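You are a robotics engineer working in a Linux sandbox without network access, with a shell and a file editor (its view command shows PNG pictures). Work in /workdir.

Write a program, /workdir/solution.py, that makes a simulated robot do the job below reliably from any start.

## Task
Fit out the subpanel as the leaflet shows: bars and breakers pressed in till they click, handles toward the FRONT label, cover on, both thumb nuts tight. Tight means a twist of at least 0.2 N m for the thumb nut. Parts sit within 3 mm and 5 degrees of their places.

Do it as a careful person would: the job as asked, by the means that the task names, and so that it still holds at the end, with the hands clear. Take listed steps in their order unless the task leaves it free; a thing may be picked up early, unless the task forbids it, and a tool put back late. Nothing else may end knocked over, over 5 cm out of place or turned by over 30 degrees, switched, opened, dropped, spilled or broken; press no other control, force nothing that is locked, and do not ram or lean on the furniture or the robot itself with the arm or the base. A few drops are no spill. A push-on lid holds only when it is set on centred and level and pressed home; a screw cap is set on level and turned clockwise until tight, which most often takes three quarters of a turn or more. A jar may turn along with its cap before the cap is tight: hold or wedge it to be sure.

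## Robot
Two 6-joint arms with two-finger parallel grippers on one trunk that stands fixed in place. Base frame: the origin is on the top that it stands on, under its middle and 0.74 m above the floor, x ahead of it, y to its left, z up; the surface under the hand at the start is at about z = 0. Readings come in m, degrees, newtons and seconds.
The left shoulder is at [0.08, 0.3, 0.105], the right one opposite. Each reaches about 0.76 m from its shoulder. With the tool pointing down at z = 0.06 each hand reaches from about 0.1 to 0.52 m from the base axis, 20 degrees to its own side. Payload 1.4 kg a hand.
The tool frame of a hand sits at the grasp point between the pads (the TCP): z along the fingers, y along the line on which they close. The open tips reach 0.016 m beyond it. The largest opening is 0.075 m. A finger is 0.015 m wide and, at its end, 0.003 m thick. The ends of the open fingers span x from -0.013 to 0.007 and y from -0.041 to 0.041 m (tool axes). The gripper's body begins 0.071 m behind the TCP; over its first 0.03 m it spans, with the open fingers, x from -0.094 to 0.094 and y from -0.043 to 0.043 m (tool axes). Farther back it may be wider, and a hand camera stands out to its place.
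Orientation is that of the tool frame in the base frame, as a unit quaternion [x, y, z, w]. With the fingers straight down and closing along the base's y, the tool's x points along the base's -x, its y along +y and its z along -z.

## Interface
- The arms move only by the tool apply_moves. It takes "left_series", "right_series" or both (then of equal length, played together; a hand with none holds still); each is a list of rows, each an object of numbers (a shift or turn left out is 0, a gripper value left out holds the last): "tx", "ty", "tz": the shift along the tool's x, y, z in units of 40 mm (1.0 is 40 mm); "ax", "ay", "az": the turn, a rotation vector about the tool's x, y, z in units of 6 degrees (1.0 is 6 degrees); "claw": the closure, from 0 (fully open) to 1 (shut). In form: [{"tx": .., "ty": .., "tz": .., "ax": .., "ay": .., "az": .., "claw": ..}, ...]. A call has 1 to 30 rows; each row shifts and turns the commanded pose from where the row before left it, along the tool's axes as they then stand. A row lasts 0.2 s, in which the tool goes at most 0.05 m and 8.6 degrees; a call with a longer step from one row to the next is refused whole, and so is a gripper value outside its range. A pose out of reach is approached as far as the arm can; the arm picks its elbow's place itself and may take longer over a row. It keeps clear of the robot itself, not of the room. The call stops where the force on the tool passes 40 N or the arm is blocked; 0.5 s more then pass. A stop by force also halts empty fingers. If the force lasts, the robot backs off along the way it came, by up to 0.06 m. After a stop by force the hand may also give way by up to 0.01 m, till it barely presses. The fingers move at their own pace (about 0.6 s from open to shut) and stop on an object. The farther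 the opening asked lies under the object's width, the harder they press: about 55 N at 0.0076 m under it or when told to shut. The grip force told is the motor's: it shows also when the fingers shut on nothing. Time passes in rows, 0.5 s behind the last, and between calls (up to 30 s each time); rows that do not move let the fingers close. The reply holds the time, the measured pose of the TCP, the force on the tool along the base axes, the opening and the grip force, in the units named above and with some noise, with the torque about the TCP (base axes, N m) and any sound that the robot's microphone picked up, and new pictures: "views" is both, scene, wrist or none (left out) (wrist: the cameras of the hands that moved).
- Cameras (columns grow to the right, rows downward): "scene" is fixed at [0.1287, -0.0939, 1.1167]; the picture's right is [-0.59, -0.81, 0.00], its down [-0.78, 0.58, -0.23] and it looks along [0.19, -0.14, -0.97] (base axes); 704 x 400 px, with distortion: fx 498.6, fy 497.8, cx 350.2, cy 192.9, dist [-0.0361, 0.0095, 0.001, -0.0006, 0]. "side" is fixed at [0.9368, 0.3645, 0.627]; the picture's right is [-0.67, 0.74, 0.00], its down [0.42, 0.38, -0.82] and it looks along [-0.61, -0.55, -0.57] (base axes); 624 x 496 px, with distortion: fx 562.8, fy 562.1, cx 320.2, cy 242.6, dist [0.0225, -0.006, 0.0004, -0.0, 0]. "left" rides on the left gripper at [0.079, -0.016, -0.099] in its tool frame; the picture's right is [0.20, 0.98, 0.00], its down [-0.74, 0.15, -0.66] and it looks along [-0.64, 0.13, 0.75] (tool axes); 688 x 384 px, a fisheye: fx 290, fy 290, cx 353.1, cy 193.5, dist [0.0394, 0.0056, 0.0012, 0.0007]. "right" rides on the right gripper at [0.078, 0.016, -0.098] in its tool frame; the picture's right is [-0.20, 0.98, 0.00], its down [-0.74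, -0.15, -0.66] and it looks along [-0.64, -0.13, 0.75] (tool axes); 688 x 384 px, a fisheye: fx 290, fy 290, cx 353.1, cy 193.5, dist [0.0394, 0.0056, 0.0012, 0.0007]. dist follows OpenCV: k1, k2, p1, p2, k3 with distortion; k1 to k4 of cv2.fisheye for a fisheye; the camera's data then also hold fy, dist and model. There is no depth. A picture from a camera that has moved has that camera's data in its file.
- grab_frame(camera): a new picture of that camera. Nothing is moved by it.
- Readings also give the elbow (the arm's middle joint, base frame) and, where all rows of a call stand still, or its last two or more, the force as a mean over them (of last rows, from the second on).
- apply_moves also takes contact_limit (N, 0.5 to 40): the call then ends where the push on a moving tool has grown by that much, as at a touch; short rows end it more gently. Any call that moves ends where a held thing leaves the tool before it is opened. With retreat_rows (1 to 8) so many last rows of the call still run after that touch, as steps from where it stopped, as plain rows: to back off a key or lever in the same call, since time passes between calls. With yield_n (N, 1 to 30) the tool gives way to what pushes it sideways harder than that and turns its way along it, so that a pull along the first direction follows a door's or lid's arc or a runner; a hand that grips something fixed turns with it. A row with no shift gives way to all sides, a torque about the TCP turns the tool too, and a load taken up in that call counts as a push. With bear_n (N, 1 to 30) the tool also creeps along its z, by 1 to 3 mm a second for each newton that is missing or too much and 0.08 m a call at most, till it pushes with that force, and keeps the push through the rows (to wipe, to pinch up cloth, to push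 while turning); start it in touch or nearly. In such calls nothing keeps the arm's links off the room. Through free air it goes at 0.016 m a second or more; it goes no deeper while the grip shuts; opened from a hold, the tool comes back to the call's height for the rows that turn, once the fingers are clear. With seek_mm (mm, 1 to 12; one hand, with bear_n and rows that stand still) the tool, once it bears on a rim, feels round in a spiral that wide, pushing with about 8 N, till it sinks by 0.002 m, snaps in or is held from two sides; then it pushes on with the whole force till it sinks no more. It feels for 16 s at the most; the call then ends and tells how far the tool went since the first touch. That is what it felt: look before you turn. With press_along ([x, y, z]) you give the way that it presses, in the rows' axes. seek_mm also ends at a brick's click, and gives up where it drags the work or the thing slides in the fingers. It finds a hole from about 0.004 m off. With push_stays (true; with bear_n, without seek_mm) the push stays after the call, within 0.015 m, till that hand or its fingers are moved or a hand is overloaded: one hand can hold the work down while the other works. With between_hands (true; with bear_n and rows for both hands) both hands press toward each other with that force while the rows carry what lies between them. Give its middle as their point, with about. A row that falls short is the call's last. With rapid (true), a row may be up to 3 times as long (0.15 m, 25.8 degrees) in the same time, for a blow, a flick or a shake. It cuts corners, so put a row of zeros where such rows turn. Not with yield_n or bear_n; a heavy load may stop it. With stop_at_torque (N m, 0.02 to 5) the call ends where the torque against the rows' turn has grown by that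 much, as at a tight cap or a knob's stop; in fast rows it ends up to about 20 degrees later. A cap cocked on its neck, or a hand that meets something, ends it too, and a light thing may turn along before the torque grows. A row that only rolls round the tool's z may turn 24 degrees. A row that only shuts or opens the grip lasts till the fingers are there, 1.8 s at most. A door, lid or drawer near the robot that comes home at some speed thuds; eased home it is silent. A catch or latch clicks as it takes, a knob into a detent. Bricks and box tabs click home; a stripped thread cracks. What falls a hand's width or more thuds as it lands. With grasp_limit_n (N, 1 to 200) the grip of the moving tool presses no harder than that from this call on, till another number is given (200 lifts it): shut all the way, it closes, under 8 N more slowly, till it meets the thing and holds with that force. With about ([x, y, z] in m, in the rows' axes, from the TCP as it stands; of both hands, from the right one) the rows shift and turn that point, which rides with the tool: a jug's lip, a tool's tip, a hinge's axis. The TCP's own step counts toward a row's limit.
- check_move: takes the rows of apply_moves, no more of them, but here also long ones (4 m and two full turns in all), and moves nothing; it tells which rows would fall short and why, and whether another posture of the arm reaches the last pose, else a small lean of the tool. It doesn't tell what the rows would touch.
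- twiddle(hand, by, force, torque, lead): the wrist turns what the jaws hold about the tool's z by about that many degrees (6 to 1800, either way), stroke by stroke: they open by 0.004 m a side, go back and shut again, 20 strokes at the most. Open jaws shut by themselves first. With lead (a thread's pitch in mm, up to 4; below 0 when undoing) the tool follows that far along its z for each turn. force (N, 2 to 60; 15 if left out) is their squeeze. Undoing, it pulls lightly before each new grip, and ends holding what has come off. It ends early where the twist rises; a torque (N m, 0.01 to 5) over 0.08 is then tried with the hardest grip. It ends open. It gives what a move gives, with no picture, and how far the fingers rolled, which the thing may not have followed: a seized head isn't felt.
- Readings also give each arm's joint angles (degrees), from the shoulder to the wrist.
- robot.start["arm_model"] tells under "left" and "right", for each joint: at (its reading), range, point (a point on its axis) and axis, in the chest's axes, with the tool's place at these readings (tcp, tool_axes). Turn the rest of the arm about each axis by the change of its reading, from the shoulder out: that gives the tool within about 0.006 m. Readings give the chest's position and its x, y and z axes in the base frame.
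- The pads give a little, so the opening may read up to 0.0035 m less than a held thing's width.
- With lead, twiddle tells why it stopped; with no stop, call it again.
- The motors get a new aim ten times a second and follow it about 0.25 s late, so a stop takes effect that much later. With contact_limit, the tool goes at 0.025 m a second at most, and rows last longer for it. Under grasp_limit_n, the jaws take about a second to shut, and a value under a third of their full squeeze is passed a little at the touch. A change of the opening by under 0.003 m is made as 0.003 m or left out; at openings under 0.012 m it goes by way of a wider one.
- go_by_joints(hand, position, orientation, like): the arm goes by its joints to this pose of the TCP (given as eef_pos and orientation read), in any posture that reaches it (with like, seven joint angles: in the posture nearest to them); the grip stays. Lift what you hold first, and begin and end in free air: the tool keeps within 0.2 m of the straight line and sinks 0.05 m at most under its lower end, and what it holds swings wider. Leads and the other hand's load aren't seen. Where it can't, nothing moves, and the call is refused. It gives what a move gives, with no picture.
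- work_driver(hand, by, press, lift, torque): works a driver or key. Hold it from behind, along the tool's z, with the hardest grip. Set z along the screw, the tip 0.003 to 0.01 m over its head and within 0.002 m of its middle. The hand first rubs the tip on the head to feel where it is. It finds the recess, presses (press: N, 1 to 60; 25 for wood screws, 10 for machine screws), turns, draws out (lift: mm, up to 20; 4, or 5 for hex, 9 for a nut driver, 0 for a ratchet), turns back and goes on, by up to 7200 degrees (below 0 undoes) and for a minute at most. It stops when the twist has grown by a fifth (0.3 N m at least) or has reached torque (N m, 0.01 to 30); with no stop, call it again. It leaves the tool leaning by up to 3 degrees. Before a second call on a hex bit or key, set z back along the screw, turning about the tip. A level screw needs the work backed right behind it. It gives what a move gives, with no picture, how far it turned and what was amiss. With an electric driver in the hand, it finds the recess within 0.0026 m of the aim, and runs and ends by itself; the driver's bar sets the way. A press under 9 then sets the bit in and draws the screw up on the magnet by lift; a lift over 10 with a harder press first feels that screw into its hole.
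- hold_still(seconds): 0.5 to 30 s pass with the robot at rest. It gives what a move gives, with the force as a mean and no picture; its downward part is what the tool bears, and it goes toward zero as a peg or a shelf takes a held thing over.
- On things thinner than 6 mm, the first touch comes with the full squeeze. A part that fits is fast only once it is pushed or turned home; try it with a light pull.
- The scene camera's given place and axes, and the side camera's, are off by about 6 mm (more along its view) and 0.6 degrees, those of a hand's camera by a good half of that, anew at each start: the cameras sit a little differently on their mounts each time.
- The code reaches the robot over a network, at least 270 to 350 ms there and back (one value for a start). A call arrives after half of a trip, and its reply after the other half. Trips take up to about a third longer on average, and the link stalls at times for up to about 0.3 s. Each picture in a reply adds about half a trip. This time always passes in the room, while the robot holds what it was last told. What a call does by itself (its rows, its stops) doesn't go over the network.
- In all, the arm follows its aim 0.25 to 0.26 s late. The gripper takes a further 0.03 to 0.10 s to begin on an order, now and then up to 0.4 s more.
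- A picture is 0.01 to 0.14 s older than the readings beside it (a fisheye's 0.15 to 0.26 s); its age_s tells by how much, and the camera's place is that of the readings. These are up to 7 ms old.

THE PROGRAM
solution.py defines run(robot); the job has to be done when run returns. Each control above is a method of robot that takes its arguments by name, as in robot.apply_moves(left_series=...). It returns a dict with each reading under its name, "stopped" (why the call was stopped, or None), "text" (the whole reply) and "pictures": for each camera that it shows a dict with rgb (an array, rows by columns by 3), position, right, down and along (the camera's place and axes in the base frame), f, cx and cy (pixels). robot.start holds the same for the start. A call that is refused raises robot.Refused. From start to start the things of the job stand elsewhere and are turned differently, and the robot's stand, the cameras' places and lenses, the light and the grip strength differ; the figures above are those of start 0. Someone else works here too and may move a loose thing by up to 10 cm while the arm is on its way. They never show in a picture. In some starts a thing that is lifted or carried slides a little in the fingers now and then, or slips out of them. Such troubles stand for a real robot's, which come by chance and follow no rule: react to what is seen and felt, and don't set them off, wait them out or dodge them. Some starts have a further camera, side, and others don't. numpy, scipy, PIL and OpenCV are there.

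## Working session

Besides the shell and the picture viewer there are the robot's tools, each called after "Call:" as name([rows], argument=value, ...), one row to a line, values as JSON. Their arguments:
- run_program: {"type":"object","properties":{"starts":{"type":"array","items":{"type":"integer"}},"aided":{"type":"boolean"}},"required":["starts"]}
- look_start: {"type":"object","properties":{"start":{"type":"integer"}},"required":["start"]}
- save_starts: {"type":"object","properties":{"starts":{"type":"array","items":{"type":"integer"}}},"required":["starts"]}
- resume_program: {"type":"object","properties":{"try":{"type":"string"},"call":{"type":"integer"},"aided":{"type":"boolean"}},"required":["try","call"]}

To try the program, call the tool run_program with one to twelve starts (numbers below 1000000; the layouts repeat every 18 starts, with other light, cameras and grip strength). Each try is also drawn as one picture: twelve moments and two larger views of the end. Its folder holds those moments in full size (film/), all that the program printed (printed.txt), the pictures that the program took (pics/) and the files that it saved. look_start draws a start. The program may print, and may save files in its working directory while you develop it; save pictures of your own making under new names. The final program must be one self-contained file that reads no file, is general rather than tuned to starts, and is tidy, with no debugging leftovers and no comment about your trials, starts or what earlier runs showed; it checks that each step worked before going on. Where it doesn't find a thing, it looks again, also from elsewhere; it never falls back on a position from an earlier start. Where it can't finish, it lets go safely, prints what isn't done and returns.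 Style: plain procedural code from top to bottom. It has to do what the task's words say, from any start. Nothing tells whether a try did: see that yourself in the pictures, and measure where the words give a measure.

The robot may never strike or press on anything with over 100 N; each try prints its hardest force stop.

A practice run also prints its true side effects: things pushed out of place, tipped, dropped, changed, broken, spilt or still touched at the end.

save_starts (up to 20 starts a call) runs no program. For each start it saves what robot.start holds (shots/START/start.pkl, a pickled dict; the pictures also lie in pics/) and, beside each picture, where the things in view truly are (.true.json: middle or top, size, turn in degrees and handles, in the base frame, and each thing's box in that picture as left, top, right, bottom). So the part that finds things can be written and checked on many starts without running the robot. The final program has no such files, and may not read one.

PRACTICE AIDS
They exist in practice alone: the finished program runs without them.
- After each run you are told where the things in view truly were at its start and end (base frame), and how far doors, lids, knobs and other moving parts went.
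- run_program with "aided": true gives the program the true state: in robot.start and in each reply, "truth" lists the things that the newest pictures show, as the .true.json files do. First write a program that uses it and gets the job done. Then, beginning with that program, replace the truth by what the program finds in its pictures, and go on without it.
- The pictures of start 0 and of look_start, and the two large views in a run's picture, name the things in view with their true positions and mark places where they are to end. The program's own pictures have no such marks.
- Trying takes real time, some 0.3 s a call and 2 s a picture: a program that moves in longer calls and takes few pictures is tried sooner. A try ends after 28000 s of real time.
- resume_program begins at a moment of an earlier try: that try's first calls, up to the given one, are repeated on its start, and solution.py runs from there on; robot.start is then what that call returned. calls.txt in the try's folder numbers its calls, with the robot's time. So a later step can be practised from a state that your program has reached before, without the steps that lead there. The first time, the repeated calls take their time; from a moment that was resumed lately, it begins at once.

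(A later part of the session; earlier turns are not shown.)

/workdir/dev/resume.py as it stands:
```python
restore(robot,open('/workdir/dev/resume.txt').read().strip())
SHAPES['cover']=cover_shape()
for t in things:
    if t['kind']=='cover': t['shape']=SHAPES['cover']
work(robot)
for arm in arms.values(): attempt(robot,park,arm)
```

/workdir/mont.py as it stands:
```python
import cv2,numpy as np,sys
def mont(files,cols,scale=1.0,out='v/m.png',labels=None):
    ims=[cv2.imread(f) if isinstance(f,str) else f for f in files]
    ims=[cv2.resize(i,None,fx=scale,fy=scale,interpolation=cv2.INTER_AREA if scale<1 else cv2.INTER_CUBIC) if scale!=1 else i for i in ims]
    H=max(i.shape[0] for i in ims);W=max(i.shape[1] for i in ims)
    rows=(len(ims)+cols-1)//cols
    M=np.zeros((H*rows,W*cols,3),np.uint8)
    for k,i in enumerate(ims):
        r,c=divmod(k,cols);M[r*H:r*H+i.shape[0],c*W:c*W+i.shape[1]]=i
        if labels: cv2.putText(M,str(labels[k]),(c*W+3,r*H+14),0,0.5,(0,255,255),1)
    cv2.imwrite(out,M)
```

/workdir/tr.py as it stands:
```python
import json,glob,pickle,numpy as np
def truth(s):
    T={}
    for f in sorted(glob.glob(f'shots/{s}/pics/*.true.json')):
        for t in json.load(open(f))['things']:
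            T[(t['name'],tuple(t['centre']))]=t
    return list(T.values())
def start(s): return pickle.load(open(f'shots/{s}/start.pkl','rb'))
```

```bash
cd /workdir && cat src/55_motion.py src/10_geometry.py; cat dev/rp.py
```

```text
# ---------------------------------------------------------------- moving

UNLOADED = np.zeros(6)
DOWNWARD = np.array([0, 0, -1.0, 0, 0, 0])


class Setback(Exception):
    """A step did not go as planned."""


def claw_for(width):
    return float(np.clip(1 - width / 0.075, 0, 1))


def keep_above(place, radius):
    """Leave room for a stray part around a place till the table has been surveyed again."""
    room.update(fixed=np.maximum(room["fixed"], draw_blocks([pillar(place, radius, 0.1)])), surveyed=False)


def lose(thing):
    """Give up a thing's place."""
    keep_above(where(thing)[:2, 3], 0.13 + thing["shape"]["radius"])
    for other in things:
        other["lost"] |= other is thing or other["parent"] is thing
    for arm in arms.values():
        if arm["holds"] is thing:
            arm["holds"], thing["fell at"] = None, where(thing)[:2, 3]
            reset_frame(thing, None, where(thing), MODEL_ERROR)


def last_place(thing):
    """Where a lost thing left the fingers or, if it didn't, where it was last thought to be."""
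    return thing.get("fell at", where(thing)[:2, 3])


def follow(arm, reply):
    """Take in a reply. Where the robot has dropped the pose that it was told, aim on from where it stands."""
    take_readings(reply)
    if reply["stopped"]:
        arm.update(aim=read_tool(reply, arm["hand"]), adrift=True)
    elif "out of reach" in reply["text"]:
        arm.update(aim=forward(arm["hand"], arm["joints"] + arm["sag"]), adrift=True)
    for sound in re.findall("snap|click|pop", " ".join(re.findall("heard:.*", reply["text"]))):
        arm["latched"] = sound != "pop"
    if arm["holds"] and arm["width"] < 0.5 * arm["grasp"]["width"]:
        lose(arm["holds"])
        raise Setback("a part has slipped out of the fingers")


def send(robot, arm, aims, claw=None, still=0, **options):
    """Command the tool through these poses, one row each. Returns the last reply."""
    rows = []
    for aim in [*aims, *[aims[-1] if len(aims) else arm["aim"]] * still]:
        twist = to_twist(inv(arm["aim"]) @ aim)
        rows.append(dict(zip(("tx", "ty", "tz", "ax", "ay", "az"),
                             map(float, np.r_[twist[:3] / 0.04, np.degrees(twist[3:]) / 6]))))
        arm["aim"] = aim
    if claw is not None:
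        rows[0]["claw"] = claw
    while rows:
        now, rows = rows[:30], rows[30:]
        reply = robot.apply_moves(**{arm["hand"] + "_series": now}, **options)
        follow(arm, reply)
        if reply["stopped"] or "out of reach" in reply["text"]:
            break
    return reply


def paced(arm, commands, step):
    """Poses for joint commands, spaced evenly by at most a step a row and eased at both ends."""
    start = inverse(arm["hand"], arm["aim"])
    path = np.r_[[start if np.isfinite(start).all() else arm["joints"]], commands]
    path = np.concatenate([path[:1]] + [np.linspace(a, b, int(np.abs(b - a).max() / 3) + 2)[1:]
                                        for a, b in zip(path, path[1:])])
    poses = forward(arm["hand"], path)
    moves = np.array([apart(a, b) for a, b in zip(poses, poses[1:])])
    length = np.r_[0, np.cumsum(np.maximum(moves[:, 0] / step, moves[:, 1] / min(7.5, 400 * step)) + 1e-9)]
    strides = np.r_[0.5, np.ones(int(length[-1])), 0.5, 0.2]
    marks = np.cumsum(strides) / strides.sum() * length[-1]
    return forward(arm["hand"], np.array([np.interp(marks, length, angles) for angles in path.T]).T)


def move(robot, arm, way, step=0.035, load=None, **options):
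    """Take the joints through these readings, making up for their sag and friction.

    With load (force and torque about the TCP in base axes, one or one for each reading) the tool bears on what
    it touches. Without, it is in free air, and how far it falls short is remembered as sag.
    """
    way = np.atleast_2d(way)
    strides = np.diff(np.r_[[arm["joints"]], way], axis=0)
    if not (np.abs(strides) < 90).all():
        raise Setback("a pose is out of reach")
    heading = np.clip(strides / 0.04, -1, 1)
    commands = way + arm["sag"] + STICTION * heading
    if load is not None:
        commands = commands + load @ jacobian(arm["hand"], way[-1]) / STIFFNESS
    commands = np.clip(commands, JOINT_LOW + (0, 0, 15, 0, 0, 0) + 0.3, JOINT_HIGH - 0.3)
    reply = send(robot, arm, paced(arm, commands, step), **options)
    if load is None:
        if reply["stopped"]:
            raise Setback("the arm was stopped on its way: " + str(reply["stopped"]))
        miss = commands[-1] - STICTION * heading[-1] - arm["sag"] - arm["joints"]
        arm["sag"] = np.clip(arm["sag"] + miss * np.abs(heading[-1]) * (np.abs(miss).max() < 5), -5, 5)
        arm["adrift"] |= np.abs(miss).max() > 2.5
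    return reply


def glide(robot, arm, goal, step=0.012, **options):
    """Move the tool straight to a pose."""
    way = joints_for(arm, between(where(arm), goal))
    if room_in_joints(way[-1]) < -2:
        raise Setback("a pose is out of reach")
    return move(robot, arm, way[np.isfinite(way).all(1)], step, **options)


def lift(robot, arm, rise, **options):
    """Raise the tool straight up, leaning it only as far as the joints demand."""
    here = where(arm)
    way = [raised(arm, here, height) for height in np.linspace(0, rise, int(rise / 0.012) + 2)[1:]]
    return move(robot, arm, [joints for joints in way if joints is not None] or arm["joints"], 0.015, **options)


def realign(robot, arm):
    """Tell an arm in free air its aim outright, since a stop leaves that aim known only roughly."""
    aim = arm["aim"]
    try:
        reply = robot.go_by_joints(hand=arm["hand"], position=aim[:3, 3].tolist(), like=list(arm["told"]),
                                   orientation=Rotation.from_matrix(aim[:3, :3]).as_quat().tolist())
    except robot.Refused:
        return
    arm["adrift"] = False
    follow(arm, reply)
    arm["sag"] = np.clip(np.nan_to_num(inverse(arm["hand"], aim) - arm["joints"]), -2, 2)


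def travel(robot, arm, goal, rise=0.0, **options):
    """Take the tool to a pose, or to so much above it, by a way that is clear of everything."""
    if arm["adrift"]:
        realign(robot, arm)
    way = find_way(arm, goal, rise)
    if way is None:
        raise Setback("no clear way was found")
    move(robot, arm, way, **options)
    if apart(where(arm), tool_at(arm, way[-1]))[0] > 0.04:
        raise Setback("the arm did not get to where it was sent")


def slack_of(thing):
    """How far a thing may have slid, in the fingers or on what it rests on, since it was last seen."""
    if is_held(thing):
        return about_tcp(thing["pose"], 3, 0.3, 3, 0.3 if thing["kind"] in BARS else 1, 6, 1)
    turn = 0.01 if is_round(thing["kind"], where(thing)) else 0.25 / thing["shape"]["radius"]
    return on_table(where(thing), 4, turn) + spread(1, 1, 1.5, turn / 4, turn / 4, 0.01)


def is_central(thing, camera):
    """Whether a thing lies well within a hand camera's view."""
    x, y, z = transform(relative(thing, camera)[0], thing["shape"]["middle"])
    return abs(x) < 1.3 * z + thing["shape"]["radius"] / 3 and abs(y) < 0.6 * z + thing["shape"]["radius"] / 3


def look(robot, arm, wanted=()):
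    """Take a picture with the hand's camera and learn from all that it shows. Returns it and the wanted fits."""
    picture = send(robot, arm, [], still=1, views="wrist")["pictures"][arm["hand"]]
    camera = cameras[arm["hand"]]
    if not arm["holds"] and arm["width"] > 0.01:
        sight(picture, camera, arm)
    fits = [sight(picture, camera, thing, slack_of(thing)) for thing in wanted]
    fits = [fit if not fit or fit["good"] else sight(picture, camera, thing, 12 * slack_of(thing))
            for thing, fit in zip(wanted, fits)]
    others = [t for t in things if not t["lost"] and not any(t is w for w in wanted) and is_central(t, camera)]
    others.sort(key=lambda t: norm(relative(t, camera)[0][:3, 3]) / t["shape"]["radius"])
    for thing in others[:4 - len(wanted)]:
        sight(picture, camera, thing)
    return picture, fits


"""Fit out the subpanel: two bars, eleven breakers, the cover and two thumb nuts.

Every part has a small solid model. Fitting its edges to the pictures feeds one Kalman filter that
holds the places of the parts together with the errors of the arms and the cameras. Each part is
then fetched, looked at again in the fingers over its seat, pushed home and checked.
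Lengths are in metres and angles in degrees; only the shapes are written in millimetres.
"""
import itertools
import re

import cv2
import numpy as np
from scipy.spatial import ConvexHull
from scipy.spatial.transform import Rotation

# ---------------------------------------------------------------- poses

X, Y, Z = 0, 1, 2
inv = np.linalg.inv
norm = np.linalg.norm


def shift(x=0.0, y=0.0, z=0.0):
    """Pose, or stack of poses, of a pure translation."""
    place = np.stack(np.broadcast_arrays(x, y, z), -1)
    pose = np.tile(np.eye(4), place.shape[:-1] + (1, 1))
    pose[..., :3, 3] = place
    return pose


def spin(axis, degrees):
    """Pose, or stack of poses, of a pure turn about a coordinate axis."""
    angle = np.radians(degrees)
    pose = np.tile(np.eye(4), np.shape(angle) + (1, 1))
    i, j = (axis + 1) % 3, (axis + 2) % 3
    pose[..., i, i] = pose[..., j, j] = np.cos(angle)
    pose[..., j, i] = np.sin(angle)
    pose[..., i, j] = -np.sin(angle)
    return pose


def from_twist(twist):
    """Pose from a shift followed by a rotation vector in radians."""
    pose = np.eye(4)
    pose[:3, :3] = cv2.Rodrigues(np.array(twist[3:], float))[0]
    pose[:3, 3] = twist[:3]
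    return pose


def to_twist(pose):
    return np.r_[pose[:3, 3], Rotation.from_matrix(pose[:3, :3]).as_rotvec()]


def adjoint(pose):
    """Matrix that carries a twist from the pose's own frame to the frame it is given in."""
    matrix = np.zeros((6, 6))
    matrix[:3, :3] = matrix[3:, 3:] = pose[:3, :3]
    matrix[:3, 3:] = np.cross(pose[:3, 3], pose[:3, :3].T).T
    return matrix


def transform(pose, points):
    return np.asarray(points) @ np.swapaxes(pose[..., :3, :3], -1, -2) + (
        pose[..., None, :3, 3] if pose.ndim > 2 else pose[:3, 3])


def apart(a, b):
    """Distance and angle between two poses."""
    twist = to_twist(inv(a) @ b)
    return norm(twist[:3]), np.degrees(norm(twist[3:]))


def spread(*sigmas):
    """Covariance of a twist from three lengths in millimetres and three angles in degrees."""
    return np.diag(np.r_[np.array(sigmas[:3]) / 1000, np.radians(sigmas[3:])] ** 2)


# ---------------------------------------------------------------- kinematics

SIDE = {"left": 1.0, "right": -1.0}
DOWN = spin(Y, 180)
JOINT_AXES = (Z, Y, Y, Y, X, Z)
JOINT_LOW = np.array([-140.0, -88.0, 2.0, -88.0, -88.0, -118.0])
JOINT_HIGH = np.array([140.0, 118.0, 175.0, 88.0, 88.0, 118.0])
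STIFFNESS = np.radians([80.0, 80.0, 80.0, 10.0, 10.0, 10.0])  # N m per degree
STICTION = np.array([0.1, 0.45, 0.4, 0.2, 0.15, 0.17])
UPPER_ARM, FOREARM, WRIST_LINK = 0.264, (0.245, 0.0, 0.06), 0.074
WRIST_TO_TCP = (0.044, 0.0, 0.1663)


def shoulder(hand):
    return np.array([0.06, 0.3 * SIDE[hand], 0.105])


def reach_to(places):
    """How far places on the table are from the nearer shoulder."""
    return np.min([norm(places - shoulder(hand)[:2], axis=-1) for hand in SIDE], 0)


def links(hand, joints):
    """Poses of the six links and of the tool for one or many sets of joint angles."""
    q = np.moveaxis(np.asarray(joints, float), -1, 0)
    steps = [shift(*shoulder(hand)) @ spin(Z, q[0]), shift(0.02) @ spin(Y, q[1]),
             shift(z=UPPER_ARM) @ spin(Y, q[2] - 90), shift(*FOREARM) @ spin(Y, q[3] - 90),
             shift(z=-WRIST_LINK) @ spin(X, q[4]), DOWN @ spin(Z, q[5]), shift(*WRIST_TO_TCP)]
    return list(itertools.accumulate(steps, np.matmul))


def forward(hand, joints):
    return links(hand, joints)[-1]


def inverse(hand, pose):
    """Joint angles for one or many tool poses; not a number where the arm is too short."""
    wrist = pose[..., :3, 3] - pose[..., :3, :3] @ WRIST_TO_TCP - shoulder(hand)
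    yaw = np.degrees(np.arctan2(wrist[..., 1], wrist[..., 0]))
    local = spin(Z, -yaw) @ pose
    lean = np.degrees(np.arcsin(np.clip(local[..., 1, 2], -1, 1)))
    pitch = np.arctan2(-local[..., 0, 2], -local[..., 2, 2])
    rest = DOWN @ spin(X, -lean) @ spin(Y, -np.degrees(pitch)) @ local
    roll = np.degrees(np.arctan2(rest[..., 1, 0], rest[..., 0, 0]))
    out = np.hypot(wrist[..., 0], wrist[..., 1]) - 0.02 + WRIST_LINK * np.sin(pitch)
    up = wrist[..., 2] + WRIST_LINK * np.cos(pitch)
    a, b = UPPER_ARM, norm(FOREARM)
    cosine = (out ** 2 + up ** 2 - a * a - b * b) / (2 * a * b)
    bend = np.arccos(np.where(np.abs(cosine) <= 1, cosine, np.nan))
    tilt = np.degrees(np.arctan2(out, up) - np.arctan2(b * np.sin(bend), a + b * np.cos(bend)))
    elbow = np.degrees(bend + np.arctan2(FOREARM[2], FOREARM[0]))
    return np.stack([yaw, tilt, elbow, np.degrees(pitch) + 180 - tilt - elbow, lean, roll], -1)


def room_in_joints(joints):
    """Degrees left to the nearest joint limit or to the stretched elbow; negative out of reach."""
    room = np.minimum(joints - JOINT_LOW, JOINT_HIGH - joints).min(-1)
    return np.nan_to_num(np.minimum(room, (joints[..., 2] - 22) / 2), nan=-90.0)


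def joint_twists(chain):
    """The base-frame twist of each joint for one radian, as columns."""
    return np.array([adjoint(link)[:, 3 + axis] for link, axis in zip(chain, JOINT_AXES)]).T


def jacobian(hand, joints):
    """Shift of the TCP and turn of the tool along the base axes for one radian of each joint."""
    chain = links(hand, joints)
    return adjoint(shift(*-chain[-1][:3, 3])) @ joint_twists(chain)


def gravity_torques(chain):
    """Rough torque of the arm's own weight about each joint."""
    at = [link[:3, 3] for link in chain]
    masses = [(1.2, (at[1] + at[2]) / 2, 2), (1.0, (at[2] + at[3]) / 2, 3), (0.7, at[4], 4),
              (0.8, transform(chain[-1], (-0.03, 0.0, -0.1)), 6)]
    twists = joint_twists(chain)
    return sum((np.arange(6) < borne_by) * (-9.8 * mass * np.array([0, 0, 1, y, -x, 0]) @ twists)
               for mass, (x, y, _), borne_by in masses)


exec(open('/workdir/dev/lg.py').read().split("if __name__")[0])
import gzip
def restore(f):
    b,a,c,t,r,s,sh=pickle.load(gzip.open(f,'rb'));seats[:]=s;SHAPES['enclosure']=sh;belief.update(b);arms.update(a);cameras.update(c);things[:]=t;room.update(r);room['fixed']=room['fixed'].astype(np.float32)
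class Run:
    def __init__(s,spec,upto=1e9): s.d=rundir(*spec.split(':'));s.L=readlog(s.d,upto);s.M=picmap(s.d,s.L);s.C={e[1]:e for e in s.L if e[0]=='call'}
    def goto(s,cp): restore(f'{s.d}/cp_{cp}.pkl');s.n=cp
    def upto(s,n):
        for k in range(s.n+1,n+1):
            if 'left_eef_pos' in s.C[k][4]: take_readings(s.C[k][4])
        s.n=n
        return next((load(f) for f in s.M.get(n,{}).values()),None)
def near(kind,xy=(0,0)): return min((t for t in things if t['kind']==kind),key=lambda t:norm(where(t)[:2,3]-xy))
def sig(f): return (np.sqrt(np.diag(f))*np.r_[[1000]*3,[57.3]*3]).round(2)
```

```bash
cd /workdir && cat src/65_finding.py | sed -n 150,342p; cat dev/hooks.py; ls exp | wc -l; ls runs/037*/ -d; cat exp/rr.py
```

```text
def guesses_for(view, kind, shape, stance, places):
    """The places and turns at which a thing in this stance might lie, judged by colour alone."""
    points, colours = top_view(shape, stance)
    telling = np.flatnonzero((misfit(colours / TABLE, TABLE) > 0.5) | (kind == "silver") & (colours == SILVER).all(1))
    anchor = telling[norm(points[telling, :2], axis=1).argmin()]
    guess = {"kind": kind, "shape": shape, "stance": stance, "top": (points, colours), "telling": telling,
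             "main colour": np.median(colours[telling], 0)}
    anchors = np.c_[places, np.full(len(places), points[anchor, Z])]
    places = places[merit(view, colours[anchor])[pixel_numbers(view, anchors)] > 0.4]
    if not len(places):
        return []
    count = 1 if is_round(kind, stance) else 72 if shape["radius"] > 0.1 else 36
    turns = spin(Z, np.arange(count) * 360 / count) @ shift(*-points[anchor, :2])
    scores = np.block([[rough_scores(view, guess, shift(*some.T) @ turn)
                        for some in np.array_split(places, len(places) // 2000 + 1)] for turn in turns])
    guesses = []
    for quarter in np.array_split(np.arange(count), min(count, 4)):
        best, turn = scores[quarter].max(0), quarter[scores[quarter].argmax(0)]
        for _ in range(14):
            i = best.argmax()
            if best[i] > 0.25:
                guesses.append({**guess, "pose": shift(*places[i]) @ turns[turn[i]], "score": best[i]})
                best[norm(places - places[i], axis=1) < 0.02] = 0
    return guesses


def cover_up(view, shape, pose):
    """The pixels at which a shape with this pose in the camera would show, with its depth and colour there."""
    near = np.flatnonzero(passes_near(view["rays"], transform(pose, shape["middle"])[None], shape["radius"])[:, 0])
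    alone = {**view["scene"], "bodies": [({"shape": shape}, pose)]}
    depth, body, part, colour, normal = cast(alone, view["rays"][near])
    colour[shape["radii"][part] * view["picture"]["f"] < 3 * depth] = shape["solids"][0]["colour"]
    colour[(colour == SILVER).all(1) & (normal @ view["scene"]["table"][:3, Z] < 0.7)] = TABLE
    shows = (body == 0) & (depth < view["depth"][near]) & view["shown"][near]
    return near[shows], depth[shows], colour[shows], shows.sum() / max((body == 0).sum(), 1)


def try_guess(view, guess):
    """Fit a guess's edges, then reckon how much of the picture it explains. None if too little of it shows."""
    pose = guess["pose"] @ guess["stance"]
    turn = 0.01 if is_round(guess["kind"], pose) else 3 if guess["shape"]["radius"] > 0.1 else 6
    prior = on_table(pose, 3.5, turn) + spread(1.5, 1.5, 1.5, 0.7, 0.7, 0.7)
    fit = fit_pose(view["picture"], view["scene"], guess, inv(view["eye"]) @ pose, prior)
    if not fit:
        return None
    pixels, depth, colour, share = cover_up(view, guess["shape"], fit["pose"])
    corners = project(view["picture"], transform(fit["pose"], guess["shape"]["points"]))
    if share * in_picture(view["picture"], corners).mean() ** 2 < 0.65:
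        return None
    wrong = misfit(view["seen"][pixels], colour)
    gains, telling = view["odd"][pixels] - wrong, misfit(colour / TABLE, TABLE)
    if guess["kind"] == "silver":
        telling = (colour == SILVER).all(1)
        gains = telling * (1.6 * np.maximum(merit(view, SILVER)[pixels], 0) - 0.6)
    return {**guess, **fit, "pixels": pixels, "depth": depth, "wrong": wrong,
            "gain": gains.sum(), "telling": telling.sum()}


def times_refuted(kind, pose):
    return sum(other == kind and norm(place - pose[:2, 3]) < 0.03 for other, place in room["refuted"])


def is_convincing(view, found):
    """Whether a find fits well enough and stands clear of the known things.

    It has to fit the better the odder its stance is, the farther it lies from the enclosure and the arms, and where
    it lies deep in other clutter, such as a leaflet with its pictures of the parts. Silver may mirror any colour.
    """
    shape, pose = found["shape"], levelled(view["eye"] @ found["pose"], found["stance"])
    needed = {"enclosure": 0.42, "cover": 0.55, "silver": 0.45}.get(found["kind"], 0.66)
    needed += 0.12 * (likelihood(found) == 0) + 0.05 * times_refuted(found["kind"], pose)
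    if enclosure():
        needed += max(1.5 * (norm((pose - where(enclosure()))[:2, 3]) - 0.45), 3 * (reach_to(pose[:2, 3]) - 0.56), 0)
    if found["kind"] in (*BARS, "nut"):
        needed += 0.3 * (widen(room["fixed"], 0.02)[cells(pose[:3, 3])] > 0.155)
    if found["kind"] in ("enclosure", "cover"):
        coloured = found["wrong"].mean() < 0.35
    else:
        coloured = found["gain"] > 0.4 * found["telling"]
    if not coloured:
        needed += 0.15 if found["kind"] == "silver" else np.inf
    core = 0.7 * shape["points"] + 0.3 * shape["middle"]
    under = map_things()[cells(transform(pose, core))]
    return found["support"] > needed and np.mean(under > 0.004) < 0.25


def identify(view, kind, pose):
    """Breakers differ only on top: the colour, and the turn from this pose in the camera, that suit the view best."""
    options = [(kind, 0)] + [(other, turn) for other in sorted(set(wanted_kinds())) for turn in (0, 180)
                             if kind in PAINT and family(other) == family(kind)]
    gains = []
    for other, turn in options:
        pixels, _, colour, _ = cover_up(view, SHAPES[other], pose @ spin(Z, turn))
        gains.append((view["odd"][pixels] - misfit(view["seen"][pixels], colour)).sum())
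    gains[0] += 5 + 0.002 * len(pixels)
    return options[np.argmax(gains)]


def adopt(view, found):
    """Add a find to the known things, set flat on the table, and mark its pixels as explained."""
    kind, turn = identify(view, found["kind"], found["pose"])
    pose = levelled(view["eye"] @ found["pose"], found["stance"]) @ spin(Z, turn)
    thing = next((t for t in things if t["kind"] == kind and t["lost"] and not t["seated"]), None)
    if thing is None:
        thing = new_frame(None, pose, MODEL_ERROR, kind=kind, shape=SHAPES[kind], lost=True, seated=False, failures=[])
        things.append(thing)
    reset_frame(thing, None, pose, on_table(pose, 8, 0.01 if is_round(kind, pose) else 3))
    thing["fallen"] = False
    for other in things:
        other["lost"] &= other is not thing and not (other["parent"] is thing and other["seated"])
    room["ground"].append(pose[:2, 3])
    sight(view["picture"], view["camera"], thing)
    view["scene"] = scenery(view["camera"])
    for key, values in (("odd", found["wrong"]), ("depth", found["depth"]), ("body", len(things) + 1)):
        view[key][found["pixels"]] = values
    view["merits"] = {}
    return thing


def loose_parts():
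    return [t for t in things if not t["lost"] and not t["seated"] and t["kind"] != "enclosure"]


def family(kind):
    """The narrow breakers differ in little but their handles' colour, so one may be taken for another."""
    return "breaker" if kind in PAINT and kind != "green" else kind


def wanted_kinds():
    return [seat["kind"] for seat in seats if not seat["part"]]


def missing_kinds():
    """The kinds of which something may yet have to be found."""
    known, wanted = [family(part["kind"]) for part in loose_parts()], wanted_kinds()
    short = {kind for kind in wanted if known.count(family(kind)) < [*map(family, wanted)].count(family(kind))}
    return sorted(short) + ["enclosure"] * (not enclosure())


def enclosure():
    return next((t for t in things if t["kind"] == "enclosure" and not t["lost"]), None)


def places_around(middle, reach, step):
    spans = [np.arange(m - r, m + r, step) for m, r in zip(middle, np.broadcast_to(reach, 2))]
    return np.stack(np.meshgrid(*spans), -1).reshape(-1, 2)


def likelihood(guess):
    """Parts mostly stand upright, sometimes lie on a side, and only seldom rest otherwise."""
    x, y, z = np.round(guess["stance"][Z, :3])
    on_side = x if guess["kind"] in PAINT else y * (guess["kind"] in BARS)
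    return 1.0 if z > 0 else 0.5 * abs(on_side)


def may_rest(kind, stance):
    """Whether a stance is worth looking for: the odd ones once a part was lost, a bar on end only if it was left so."""
    lost = [where(thing) for thing in things if thing["lost"] and thing["kind"] == kind]
    if kind in BARS and abs(stance[Z, X]) > 0.9:
        return any(pose[Z, :3] @ stance[Z, :3] > 0.9 for pose in lost)
    return bool(lost) or len(room["in vain"]) > 20 or likelihood({"kind": kind, "stance": stance}) > 0


def all_guesses(view, kinds, places):
    return [guess for kind in sorted(set(kinds)) for stance in STANCES[kind] if may_rest(kind, stance)
            for guess in guesses_for(view, kind, SHAPES[kind], stance, places)]


def promise(guess):
    return guess["score"] + 0.5 * likelihood(guess)


def find(view, kinds, places):
    """Look among these places for missing things of these kinds, the plainest first."""
    guesses = all_guesses(view, set(kinds) & set(missing_kinds()), places)
    for _ in range(20):
        guesses = [g for g in guesses if g["kind"] in missing_kinds() and g["score"] > 0.25]
        guesses.sort(key=promise, reverse=True)
        if not guesses:
            return
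        reach = 0.4 * guesses[0]["shape"]["radius"] + 0.006
        near = [g for g in guesses if norm(g["pose"][:2, 3] - guesses[0]["pose"][:2, 3]) < reach]
        rivals = [g for k, g in enumerate(near) if sum(other["stance"] is g["stance"] for other in near[:k]) < 2][:8]
        guesses = [g for g in guesses if not any(g is rival for rival in rivals)]
        finds = [found for found in (try_guess(view, rival) for rival in rivals) if found]
        size = max([len(found["pixels"]) for found in finds], default=1)
        best = max(finds, key=lambda f: f["gain"] / size + f["support"] + 0.2 * likelihood(f), default=None)
        if best and is_convincing(view, best):
            adopt(view, best)
            for guess in guesses:
                guess["score"] = rough_scores(view, guess, guess["pose"][None])[0]



# ================= development hooks =================
import pickle as _pk, time as _tm
np.set_printoptions(precision=2,suppress=True,linewidth=200)
_LOG=[];_N=[0];_FITS=[]
def mm(T): t=to_twist(T);return np.r_[t[:3]*1000,np.degrees(t[3:])].round(2)
def kind_of(t):
    n=t['name']
    return n.split()[0] if 'breaker' in n or 'bar' in n else 'enclosure' if 'enclosure' in n else 'cover' if 'cover' in n else 'nut' if 'nut' in n else None
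def tpose(t,flip=0):
    R=spin(Z,t['yaw'])
    if t['tilt']>45: R=R@(spin(X,90 if flip else -90) if 'bar' in t['name'] else spin(Y,90 if flip else -90))
    return shift(*t['centre'])@R@shift(z=-t['size'][2]/2)
class _Spy:
    def __init__(s,robot): s._r=robot;s.start=robot.start;s.Refused=robot.Refused;_pk.dump(('start',{a:b for a,b in robot.start.items() if a!='pictures'}),open('log.pkl','ab'))
    def __getattr__(s,name):
        f=getattr(s._r,name)
        def g(**k):
            r=f(**k);_N[0]+=1
            for c,p in r.get('pictures',{}).items(): p['call']=_N[0];p['name']=c
            with open('log.pkl','ab') as o: _pk.dump(('call',_N[0],name,k,dict({a:b for a,b in r.items() if a!='pictures'},cams=list(r.get('pictures',{})))),o)
            return r
        return g
_sight=sight
def sight(picture,camera,frame,*a,**k):
    fit=_sight(picture,camera,frame,*a,**k)
    if fit:
        with open('log.pkl','ab') as o: _pk.dump(('fit',picture.get('call',0),picture.get('name'),frame.get('kind','hand'),dict(fit,edges=dict(points=fit['edges']['points'].astype(np.float32)))),o)
    return fit
110
runs/037_start105/
runs/037_start79/
runs/037_start80/
runs/037_start81/
runs/037_start82/
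runs/037_start83/
runs/037_start90/
runs/037_start93/
# faithful replay of a stretch of a try:  Replay(spec,cp)
exec(open('/workdir/dev/rp.py').read())
class Refused(Exception): pass
class Replay:
    Refused=Refused
    def __init__(s,spec,cp,upto=1e9):
        s.R=Run(spec,upto);s.R.goto(cp);s.n=cp;s.end=upto
    def _next(s,name,k):
        s.n+=1
        if s.n>s.end: raise SystemExit
        e=s.R.C[s.n];r=dict(e[4]);r['pictures']={c:load(f) for c,f in s.R.M.get(s.n,{}).items()}
        if e[2]!=name or any(len(v)!=len(e[3].get(a,[])) for a,v in k.items() if a.endswith('series')): print('DIVERGED',s.n,name)
        return r
    def __getattr__(s,name): return lambda **k:s._next(name,k)
```

```bash
cd /workdir && cat src/65_finding.py | sed -n 1,150p; cat dev/lg.py; cat exp/path1.py
```

```text
# ---------------------------------------------------------------- finding things

POLE = np.array([-0.02, 0.0])


def stances_for(kind):
    """The poses in which a thing can rest on the table, the usual ones first."""
    turns = [np.eye(4)]
    if kind in PAINT:
        turns += [spin(Y, 90), spin(Y, -90), spin(X, 90), spin(X, -90)]
    elif kind in BARS:
        turns += [spin(X, 90), spin(X, 180), spin(Y, 90), spin(Y, -90)]
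    elif kind == "nut":
        turns += [spin(X, 180), spin(Y, 90)]
    corners = [transform(turn, SHAPES[kind]["points"]) for turn in turns]
    return [shift(*-(c.max(0) + c.min(0))[:2] / 2, -c[:, Z].min()) @ turn for turn, c in zip(turns, corners)]


def levelled(pose, stance):
    """The pose flat on the table, in this stance, that is nearest to a pose."""
    level = pose @ inv(stance)
    return shift(*level[:2, 3]) @ spin(Z, np.degrees(np.arctan2(level[1, 0], level[0, 0]))) @ stance


def is_round(kind, pose):
    """Whether a thing that rests so looks the same however it is turned on the table."""
    return kind == "nut" and abs(pose[Z, Z]) > 0.7


STANCES = {kind: stances_for(kind) for kind in SHAPES}


def misfit(seen, colour):
    """From 0 to 1: how unlike a colour, in light or shade, are the colours seen (relative to the table's)."""
    wanted = np.asarray(colour, np.float32) / np.float32(TABLE)
    light, wanted_light = seen.mean(-1, keepdims=True), wanted.mean(-1, keepdims=True)
    tint, wanted_tint = (seen - light) / (light + 0.15), (wanted - wanted_light) / (wanted_light + 0.15)
    share = (tint * wanted_tint).sum(-1, keepdims=True) / ((wanted_tint ** 2).sum(-1, keepdims=True) + 1e-6)
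    off_tint = norm(tint - np.clip(share, 0.55, 1.3) * wanted_tint, axis=-1)
    lighter = np.log((light + 0.1) / (wanted_light + 0.1))
    off_light = np.maximum(-lighter - 0.65, (lighter - 0.25) * (wanted_light < 0.5))[..., 0]
    return np.clip(np.maximum((off_tint - 0.08) / 0.22, off_light / 0.3), 0, 1)


def robot_spheres(camera):
    """Centres, in the camera's frame, and radii of spheres that cover the robot, save the camera's own hand."""
    spheres = [(*POLE, 0.02, 0.065)]
    for hand, arm in arms.items():
        chain = [link[:3, 3] for link in arm["parent"]["pose"] @ np.array(links(hand, arm["joints"]))]
        spheres += [(x, 0.3 * SIDE[hand] + y, 0, 0.035) for x in (0.025, 0.06) for y in np.linspace(-0.09, 0.09, 7)]
        joints = [chain[0] * (1, 1, 0), *chain[1:5]][:4 if camera["parent"] is arm else 5]
        spheres += [(*p, 0.06) for a, b in zip(joints, joints[1:]) for p in np.linspace(a, b, 7)]
        if camera["parent"] is not arm:
            spheres += [(*p, 0.025) for p in transform(where(arm), hand_points(hand, arm["width"])[::2])]
    spheres = np.array(spheres)
    centres = transform(inv(where(camera)), spheres[:, :3])
    outside = norm(centres, axis=1) > 1.2 * spheres[:, 3]
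    return centres[outside], spheres[outside, 3]


def compare(picture, camera, without=()):
    """Set a picture against what is known: for each pixel, its colour and how far that is unexplained."""
    height, width = picture["rgb"].shape[:2]
    pixels = np.stack(np.meshgrid(np.arange(width), np.arange(height)), -1).reshape(-1, 2).astype(float)
    rays, scene, eye = sight_lines(picture, pixels), scenery(camera, without), where(camera)
    depth, body, _, colour, _ = map(np.concatenate, zip(*(cast(scene, some) for some in np.array_split(rays, 12))))
    places = transform(eye, rays * depth[:, None])
    shown = in_picture(picture, pixels, 1) & (np.abs(places[:, :2] - (0.4, 0)) < (0.5, 0.85)).all(1)
    shown &= ~np.isin(body, range(len(arms)))
    for sphere in zip(*robot_spheres(camera)):
        shown &= ~passes_near(rays, sphere[0][None], sphere[1])[:, 0]
    colours = cv2.GaussianBlur(picture["rgb"].astype(np.float32), (0, 0), 0.7).reshape(-1, 3)
    bare = colours[shown & (body < 0) & (np.abs(places[:, :2] - (0.3, 0)) < (0.25, 0.4)).all(1)]
    bare = bare if len(bare) > 500 else colours
    low, high = np.quantile(bare.sum(1), (0.5, 0.85))
    seen = colours / np.median(bare[(bare.sum(1) >= low) & (bare.sum(1) <= high)], 0)
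    odd = misfit(seen, colour * np.where(body < 0, 1.15, 1)[:, None]) * shown
    return {"picture": picture, "camera": camera, "scene": scene, "eye": eye, "size": (height, width),
            "rays": rays, "depth": depth, "body": body, "shown": shown, "seen": seen, "odd": odd,
            "grain": max(1.5, 0.0035 * picture["f"] / eye[Z, 3]), "merits": {}}


def top_view(shape, stance):
    """Some points of a shape that show from above, their colours, and a ring round it at its foot and top."""
    corners = transform(stance, shape["points"])
    spots = np.random.default_rng(0).uniform(corners.min(0), corners.max(0), (1500, 3))
    eye = shift(z=3.0) @ DOWN
    rays = transform(inv(eye), spots)
    rays /= norm(rays, axis=1, keepdims=True)
    coarse = {"shape": assemble([s for s in shape["solids"] if s["radius"] > 0.009])}
    depth, body, _, colour, _ = cast({"table": inv(eye), "bodies": [(coarse, inv(eye) @ stance)]}, rays)
    chosen = []
    for paint in np.unique(colour[body == 0], axis=0):
        alike = np.flatnonzero((body == 0) & (colour == paint).all(1))
        chosen += list(alike[:round(np.sqrt(len(alike)) * 0.8)])
    points = transform(eye, rays[chosen] * depth[chosen, None])
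    grid = np.array(list(itertools.product((-1, -0.5, 0, 0.5, 1), repeat=2)))
    border = grid[(np.abs(grid) == 1).sum(1) == 1] * (corners.max(0)[:2] + 0.006)
    rings = [np.c_[border, np.full(len(border), z)] for z in (0, np.median(points[:, Z]))]
    return np.concatenate([points, *rings]), colour[chosen]


def pixel_numbers(view, points):
    """Where points of the base frame fall in a view's arrays; the corner pixel stands for all outside."""
    pixels = np.rint(project(view["picture"], transform(inv(view["eye"]), points))).astype(int)
    return np.where(in_picture(view["picture"], pixels, 1), pixels @ (1, view["size"][1]), 0)


def free_of_solids(view, margin):
    """Which pixels lie more than a margin from every known thing and from every patch of plainly odd colour."""
    taken = ((view["body"] >= 0) | (view["odd"] > 0.9) | ~view["shown"]).reshape(view["size"]).astype(np.uint8)
    taken = cv2.morphologyEx(taken, cv2.MORPH_OPEN, np.ones((int(2 * view["grain"]) | 1,) * 2))
    return cv2.dilate(taken, np.ones((int(2 * margin) | 1,) * 2)) == 0


def busy(view):
    """From 0 to 1 for each pixel on the open table: how much fine detail it has."""
    light, grain = view["seen"].mean(1).reshape(view["size"]).astype(np.float32), view["grain"]
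    soft = cv2.GaussianBlur(light, (0, 0), grain)
    detail = cv2.GaussianBlur(np.abs(light - soft) / (soft + 0.1), (0, 0), grain / 2)
    return (np.clip(detail / 0.06, 0, 1) * free_of_solids(view, 2 * grain)).ravel()


def silvery(view):
    """From 0 to 1 for each pixel on the open table: how clearly it is in a narrow streak that is bluer than around."""
    colours, grain = 150 * view["seen"].reshape(*view["size"], 3).astype(np.float32), view["grain"]
    blue = cv2.GaussianBlur(blueness(colours), (0, 0), grain / 3) * free_of_solids(view, 3)
    blue -= cv2.morphologyEx(blue, cv2.MORPH_OPEN, np.ones((int(7 * grain) | 1,) * 2))
    return (np.clip((blue - 0.01) / 0.03, 0, 1) * free_of_solids(view, 3)).ravel()


def merit(view, colour):
    """For each pixel, how much speaks for a new surface of this colour there."""
    colour = tuple(colour)
    if colour not in view["merits"]:
        news = 0.2 * busy(view) + 0.9 * silvery(view) if colour == SILVER else view["odd"]
        view["merits"][colour] = (news - 1.6 * misfit(view["seen"], colour)) * view["shown"]
    return view["merits"][colour]


def rough_scores(view, guess, poses):
    """How well the colours seen suit a guess's top view at each of these poses: 1 at best."""
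    points, colours = guess["top"]
    numbers = pixel_numbers(view, transform(poses, points).reshape(-1, 3)).reshape(len(poses), -1).T
    inside = sum(merit(view, colour)[row] for colour, row in zip(colours, numbers))
    around = np.maximum(merit(view, guess["main colour"])[numbers[len(colours):]], 0).reshape(2, -1, len(poses))
    return inside / len(guess["telling"]) - 0.8 * around.min(0).mean(0)


def guesses_for(view, kind, shape, stance, places):
exec(open('/workdir/dev/lib.py').read())
def rundir(n,s=None): return sorted(glob.glob(f'/workdir/runs/{int(n):03d}_start{"*" if s is None else s}'))[0]
def readlog(d,upto=1e9):
    L=[]
    with open(d+'/log.pkl','rb') as f:
        while True:
            try: L.append(pickle.load(f))
            except Exception: return L
            if L[-1][0]=='call' and L[-1][1]>upto: return L
def picmap(d,L):
    F=sorted(glob.glob(d+'/pics/*.png'),key=lambda f:int(os.path.basename(f).split('_')[0]));M={0:{}};Q={}
    for f in F:
        n,cam=os.path.basename(f)[:-4].split('_')[:2]
        if int(n)==0: M[0][cam]=f
        else: Q.setdefault(cam,[]).append(f)
    for e in L:
        if e[0]=='call':
            for cam in e[4].get('cams',[]):
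                if Q.get(cam): M.setdefault(e[1],{})[cam]=Q[cam].pop(0)
    return M
def view(specs,cols=2,z=1.1,box=None,out='v/m1.png',plain=False,on=None,r=70):
    """specs: list of (dir, calls); on='bra' crops round that kind's fit."""
    ims=[];lab=[]
    for d,calls in specs:
        L=readlog(d,max(calls));M=picmap(d,L)
        for c in calls:
            for cam,f in M.get(c,{}).items():
                E=[e for e in L if e[0]=='fit' and e[1]==c and e[2]==cam];p=load(f);b=box
                if on:
                    e=[e for e in E if e[3].startswith(on)];e=min(e,key=lambda e:norm(e[4]['pose'][:3,3])) if e else None
                    m=project(p,transform(e[4]['pose'],e[4]['edges']['points'].mean(0))) if e else np.array([344,200]);m=np.clip(m,(r*1.3,r),(688-r*1.3,384-r));b=(m[0]-r*1.3,m[1]-r,m[0]+r*1.3,m[1]+r)
                for pl in ((True,False) if plain=='both' else (plain,)):
                    ims.append(draw(p,[] if pl else [e[4] for e in E],z,b));lab.append(f'{c} {cam[0]} '+' '.join(f"{e[3][:2]}{e[4]['support']:.2f}" for e in E))
    mont(ims,cols,1,out,lab)
if __name__=='__main__' and sys.argv[0].endswith('lg.py'):
    A=sys.argv[1:];specs=[]
    while A and '=' not in A[0]: specs.append((rundir(*A[0].split(':')),[int(x) for x in A[1].split(',')]));A=A[2:]
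    view(specs,**eval('dict('+' '.join(A)+')'))
exec(open('/workdir/dev/rp.py').read())
# low passes of the left hand over the neighbour's side
def paths(spec,hand='left',lo=0,hi=1e9):
    d=rundir(*spec.split(':'));L=readlog(d);prev=L[0][1]
    for e in L:
        if e[0]!='call' or 'left_eef_pos' not in e[4]: continue
        if lo<=e[1]<=hi and hand+'_series' in e[3]:
            T=read_tool(prev,hand);P=[T]
            for r in e[3][hand+'_series']:
                T=T@from_twist(np.r_[[r.get(k,0)*.04 for k in ('tx','ty','tz')],np.radians([6*r.get(k,0) for k in ('ax','ay','az')])]);P.append(T)
            yield e[1],np.array(P),e[4][hand+'_width']
        prev=e[4]
if __name__=='__main__':
    for spec in sys.argv[1:]:
        print(spec)
        for n,P,w in paths(spec):
            Q=transform(P,hand_points('left',w)).reshape(-1,3);Q=Q[(Q[:,1]>0.37)&(Q[:,0]>0.12)]
            if len(Q):
                q=Q[Q[:,2].argmin()];far=Q[Q[:,1]>0.6];f=far[far[:,2].argmin()] if len(far) else np.zeros(3)
                print(' ',n,(q*1000).round(),(f*1000).round())
```

```bash
cd /workdir && cat dev/trace.py; ls runs/037_start81 | head -60 | tr '\n' ' '; head -40 runs/037_start81/printed.txt; sed -n 1,60p dev/lib.py
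```

```text
import traceback as _tb, glob as _gl
_T0=_tm.time();_LAST={};_CAP=[4200]
def say(*a):
    with open('trace.txt','a') as o: print(f'[{_N[0]}]',*a,file=o)
def checkpoint(name):
    r=dict(room,fixed=room['fixed'].astype(np.float16))
    import gzip;_pk.dump((belief,arms,cameras,things,r,seats,SHAPES['enclosure']),gzip.open(f'cp_{_N[0]}.pkl','wb',1))
def restore(robot,f):
    import gzip;b,a,c,t,r,s,sh=_pk.load(gzip.open(f,'rb'));seats[:]=s;SHAPES['enclosure']=sh;belief.update(b);arms.update(a);cameras.update(c);things[:]=t;room.update(r);room['fixed']=room['fixed'].astype(np.float32);[a.setdefault('latched',False) for a in arms.values()]
    if robot is not None and 'left_eef_pos' in robot.start: take_readings(robot.start)
def stance_of(k,T): return int(np.argmax([st[2,:3]@T[2,:3] for st in STANCES[k]]))
def xy(T): return (T[:2,3]*1000).round().astype(int)
def r1(v): return np.round(v,1).tolist()
def wrap(name,before=None,after=None):
    f=globals()[name]
    def g(*a,**k):
        if before: before(*a,**k)
        r=f(*a,**k)
        if after: after(r,*a,**k)
        return r
    globals()[name]=g
def _plan(robot,p):
    checkpoint('');part=p['part'];g=p['grasp']
    say(f"== {part['kind']} st{stance_of(part['kind'],where(part))} {xy(where(part))} {p['arm']['hand']} g{g['number']}/{apart(p['approach'],g['pose'])[1]:.0f} cost {p['cost']:.1f} real {_tm.time()-_T0:.0f} cpu {_tm.process_time():.0f} t {_LAST.get('t',0):.0f}")
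wrap('pick',_plan)
wrap('survey',lambda r:(checkpoint(''),say('== survey',missing_kinds())),lambda o,r:say('surveyed, missing',missing_kinds(),f"real {_tm.time()-_T0:.0f}"))
wrap('adopt',None,lambda t,view,f:say('found',f['kind'],t['kind'],stance_of(f['kind'],f['stance']),stance_of(t['kind'],where(t)),xy(where(t)@shift(*t['shape']['middle'])),f"su {f['support']:.2f} sc {f['score']:.2f}"))
wrap('choose_goal',None,lambda g,a:(checkpoint(''),say(' goal',[s is g['seat'] for s in seats].index(True) if g['seat'] else f"table st{stance_of(a['holds']['kind'],g['pose'])} {xy(g['pose'])}",'in hand',r1(mm(a['holds']['pose']@a['grasp']['pose'])))))
wrap('look',None,lambda r,robot,arm,wanted=():wanted and say('  look',' '.join(f"{t['kind'][:3]} {f['support']:.2f}/{f['surprise']:.1f}/{f['count']:.0f}{'' if f['good'] else ' BAD'}" if f else t['kind'][:3]+' NONE' for t,f in zip(wanted,r[1]))))
wrap('offset_from',None,lambda r,*a:say('  off',r1(np.r_[r[:3]*1000,np.degrees(r[3:])])))
wrap('close_on',lambda robot,arm,part,grasp,*a:say('  down',r1(mm(inv(where(part)@grasp['pose'])@where(arm)))),lambda r,robot,arm,*a:say('  width',arm['width']))
wrap('bear_on',None,lambda r,robot,arm,poses,force,*a,**k:say('  bear',r1(force),'F',r.get(arm['hand']+'_force'),'off',r1(mm(inv(where(enclosure())@np.reshape(poses,(-1,4,4))[-1])@where(arm['holds'])))))
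wrap('lose',lambda t:say('LOST',t['kind'],(where(t)[:3,3]*1000).round()))
wrap('draw_back',lambda r:(checkpoint(''),say('== draw back')))
wrap('inspect',lambda r,p,roll:say('  inspect',(p*1000).round(),roll))
wrap('tighten',lambda *a:(checkpoint(''),say('== tighten')))
_take=take_readings
def take_readings(r):
    _take(r);_LAST['t']=r['t']
    for l in r.get('text','').splitlines():
        if (l.split(':')[0] not in r or 'out of reach' in l or l.startswith('heard') or l.startswith('stopped')) and not l.startswith('chest') and 'joints allow' not in l and l.strip(): say('  >>',l[:170])
    if _tm.time()-_T0>_CAP[0]: raise SystemExit
_print=print
def print(*a,**k):
    _print(*a,**k)
    if 'file' not in k: say('PRINT',*a)
_run=run
def run(robot):
    robot=_Spy(robot)
    try:
        if robot.start.get('t',1)>0:
            exec(open('/workdir/dev/resume.py').read(),globals(),dict(robot=robot))
        else: _run(robot)
    except SystemExit: say('CAP')
    except Exception:
        say(_tb.format_exc());raise
    finally: checkpoint('');say(f"END real {_tm.time()-_T0:.0f} cpu {_tm.process_time():.0f} t {_LAST.get('t',0):.0f}")
_move=move
def move(robot,arm,way,step=.035,load=None,**k):
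    r=_move(robot,arm,way,step,load,**k)
    if "stop_at_torque" in k or (k.get("still")==2 and load is not None): say('  twist',None if load is None else r1(load[5]*10),'j6',r1(arm['joints'][5]),r[arm['hand']+'_wrist_torque'],r[arm['hand']+'_force'],'w',arm['width'],[r1(mm(s['part']['pose'])[:3]) for s in seats if s['kind']=='nut' and s['part'] and not s['done']])
    return r
wrap('likeliest_pose',None,lambda r,views,part,place:(checkpoint(''),say('== recover',part['kind'],len(views),f'score {r[1]:.2f} up',r1(r[0][2,:3]),(1000*transform(r[0],part['shape']['middle'])).round())))
wrap('makeshift_plan',None,lambda r,parts:r and say('  makeshift'))
calls.txt cp_0.pkl cp_105.pkl cp_125.pkl cp_135.pkl cp_152.pkl cp_160.pkl cp_177.pkl cp_185.pkl cp_204.pkl cp_212.pkl cp_231.pkl cp_243.pkl cp_263.pkl cp_271.pkl cp_290.pkl cp_299.pkl cp_317.pkl cp_325.pkl cp_344.pkl cp_356.pkl cp_364.pkl cp_372.pkl cp_391.pkl cp_399.pkl cp_407.pkl cp_418.pkl cp_437.pkl cp_447.pkl cp_455.pkl cp_464.pkl cp_473.pkl cp_481.pkl cp_496.pkl cp_508.pkl cp_516.pkl cp_524.pkl cp_532.pkl cp_542.pkl cp_564.pkl cp_572.pkl cp_590.pkl cp_598.pkl cp_616.pkl cp_63.pkl cp_702.pkl cp_714.pkl cp_72.pkl cp_727.pkl cp_80.pkl cp_855.pkl cp_88.pkl cp_96.pkl film film.png log.pkl pics printed.txt solution.py trace.txt The subpanel is fitted out.
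import sys,glob,json,pickle,time,os
sys.path.insert(0,'/workdir')
for _f in sorted(glob.glob('/workdir/src/*.py')): exec(compile(open(_f).read().replace('np.sqrt(strayed @ firmness @ strayed)}','np.sqrt(strayed @ firmness @ strayed), "edges": edges, "agreed": agreed}'),_f,'exec'))
np.set_printoptions(precision=3,suppress=True,linewidth=170)
from mont import mont
from tr import truth,start
def load(f):
    p=json.load(open(f[:-4]+'.json'));p['rgb']=cv2.imread(f)[...,::-1].copy();p['file']=f;return p
def mm(T): t=to_twist(T);return np.r_[t[:3]*1000,np.degrees(t[3:])].round(2)
def kind_of(t):
    n=t['name']
    return n.split()[0] if 'breaker' in n or 'bar' in n else 'enclosure' if 'enclosure' in n else 'cover' if 'cover' in n else 'nut' if 'nut' in n else None
def tpose(t,flip=0):
    R=spin(Z,t['yaw'])
    if t['tilt']>45: R=R@(spin(X,90 if flip else -90) if 'bar' in t['name'] else spin(Y,90 if flip else -90))
    return shift(*t['centre'])@R@shift(z=-t['size'][2]/2)
def draw(pic,fits,z=2,box=None,gam=.6):
    im=cv2.resize((255*(pic['rgb'][...,::-1]/255.)**gam).astype(np.uint8),None,fx=z,fy=z,interpolation=cv2.INTER_CUBIC)
    for f in fits:
        if not f: continue
        P=project(pic,transform(f['pose'],f['edges']['points']))
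        for q,a in zip((P+.5)*z-.5,f['agreed']): cv2.circle(im,(int(q[0]*16),int(q[1]*16)),9 if z<3 else 14,((0,255,255) if f.get('good',1) else (255,255,0)) if a>.4 else (255,0,255),-1,cv2.LINE_AA,4)
    return im if box is None else im[int(box[1]*z):int(box[3]*z),int(box[0]*z):int(box[2]*z)]
```

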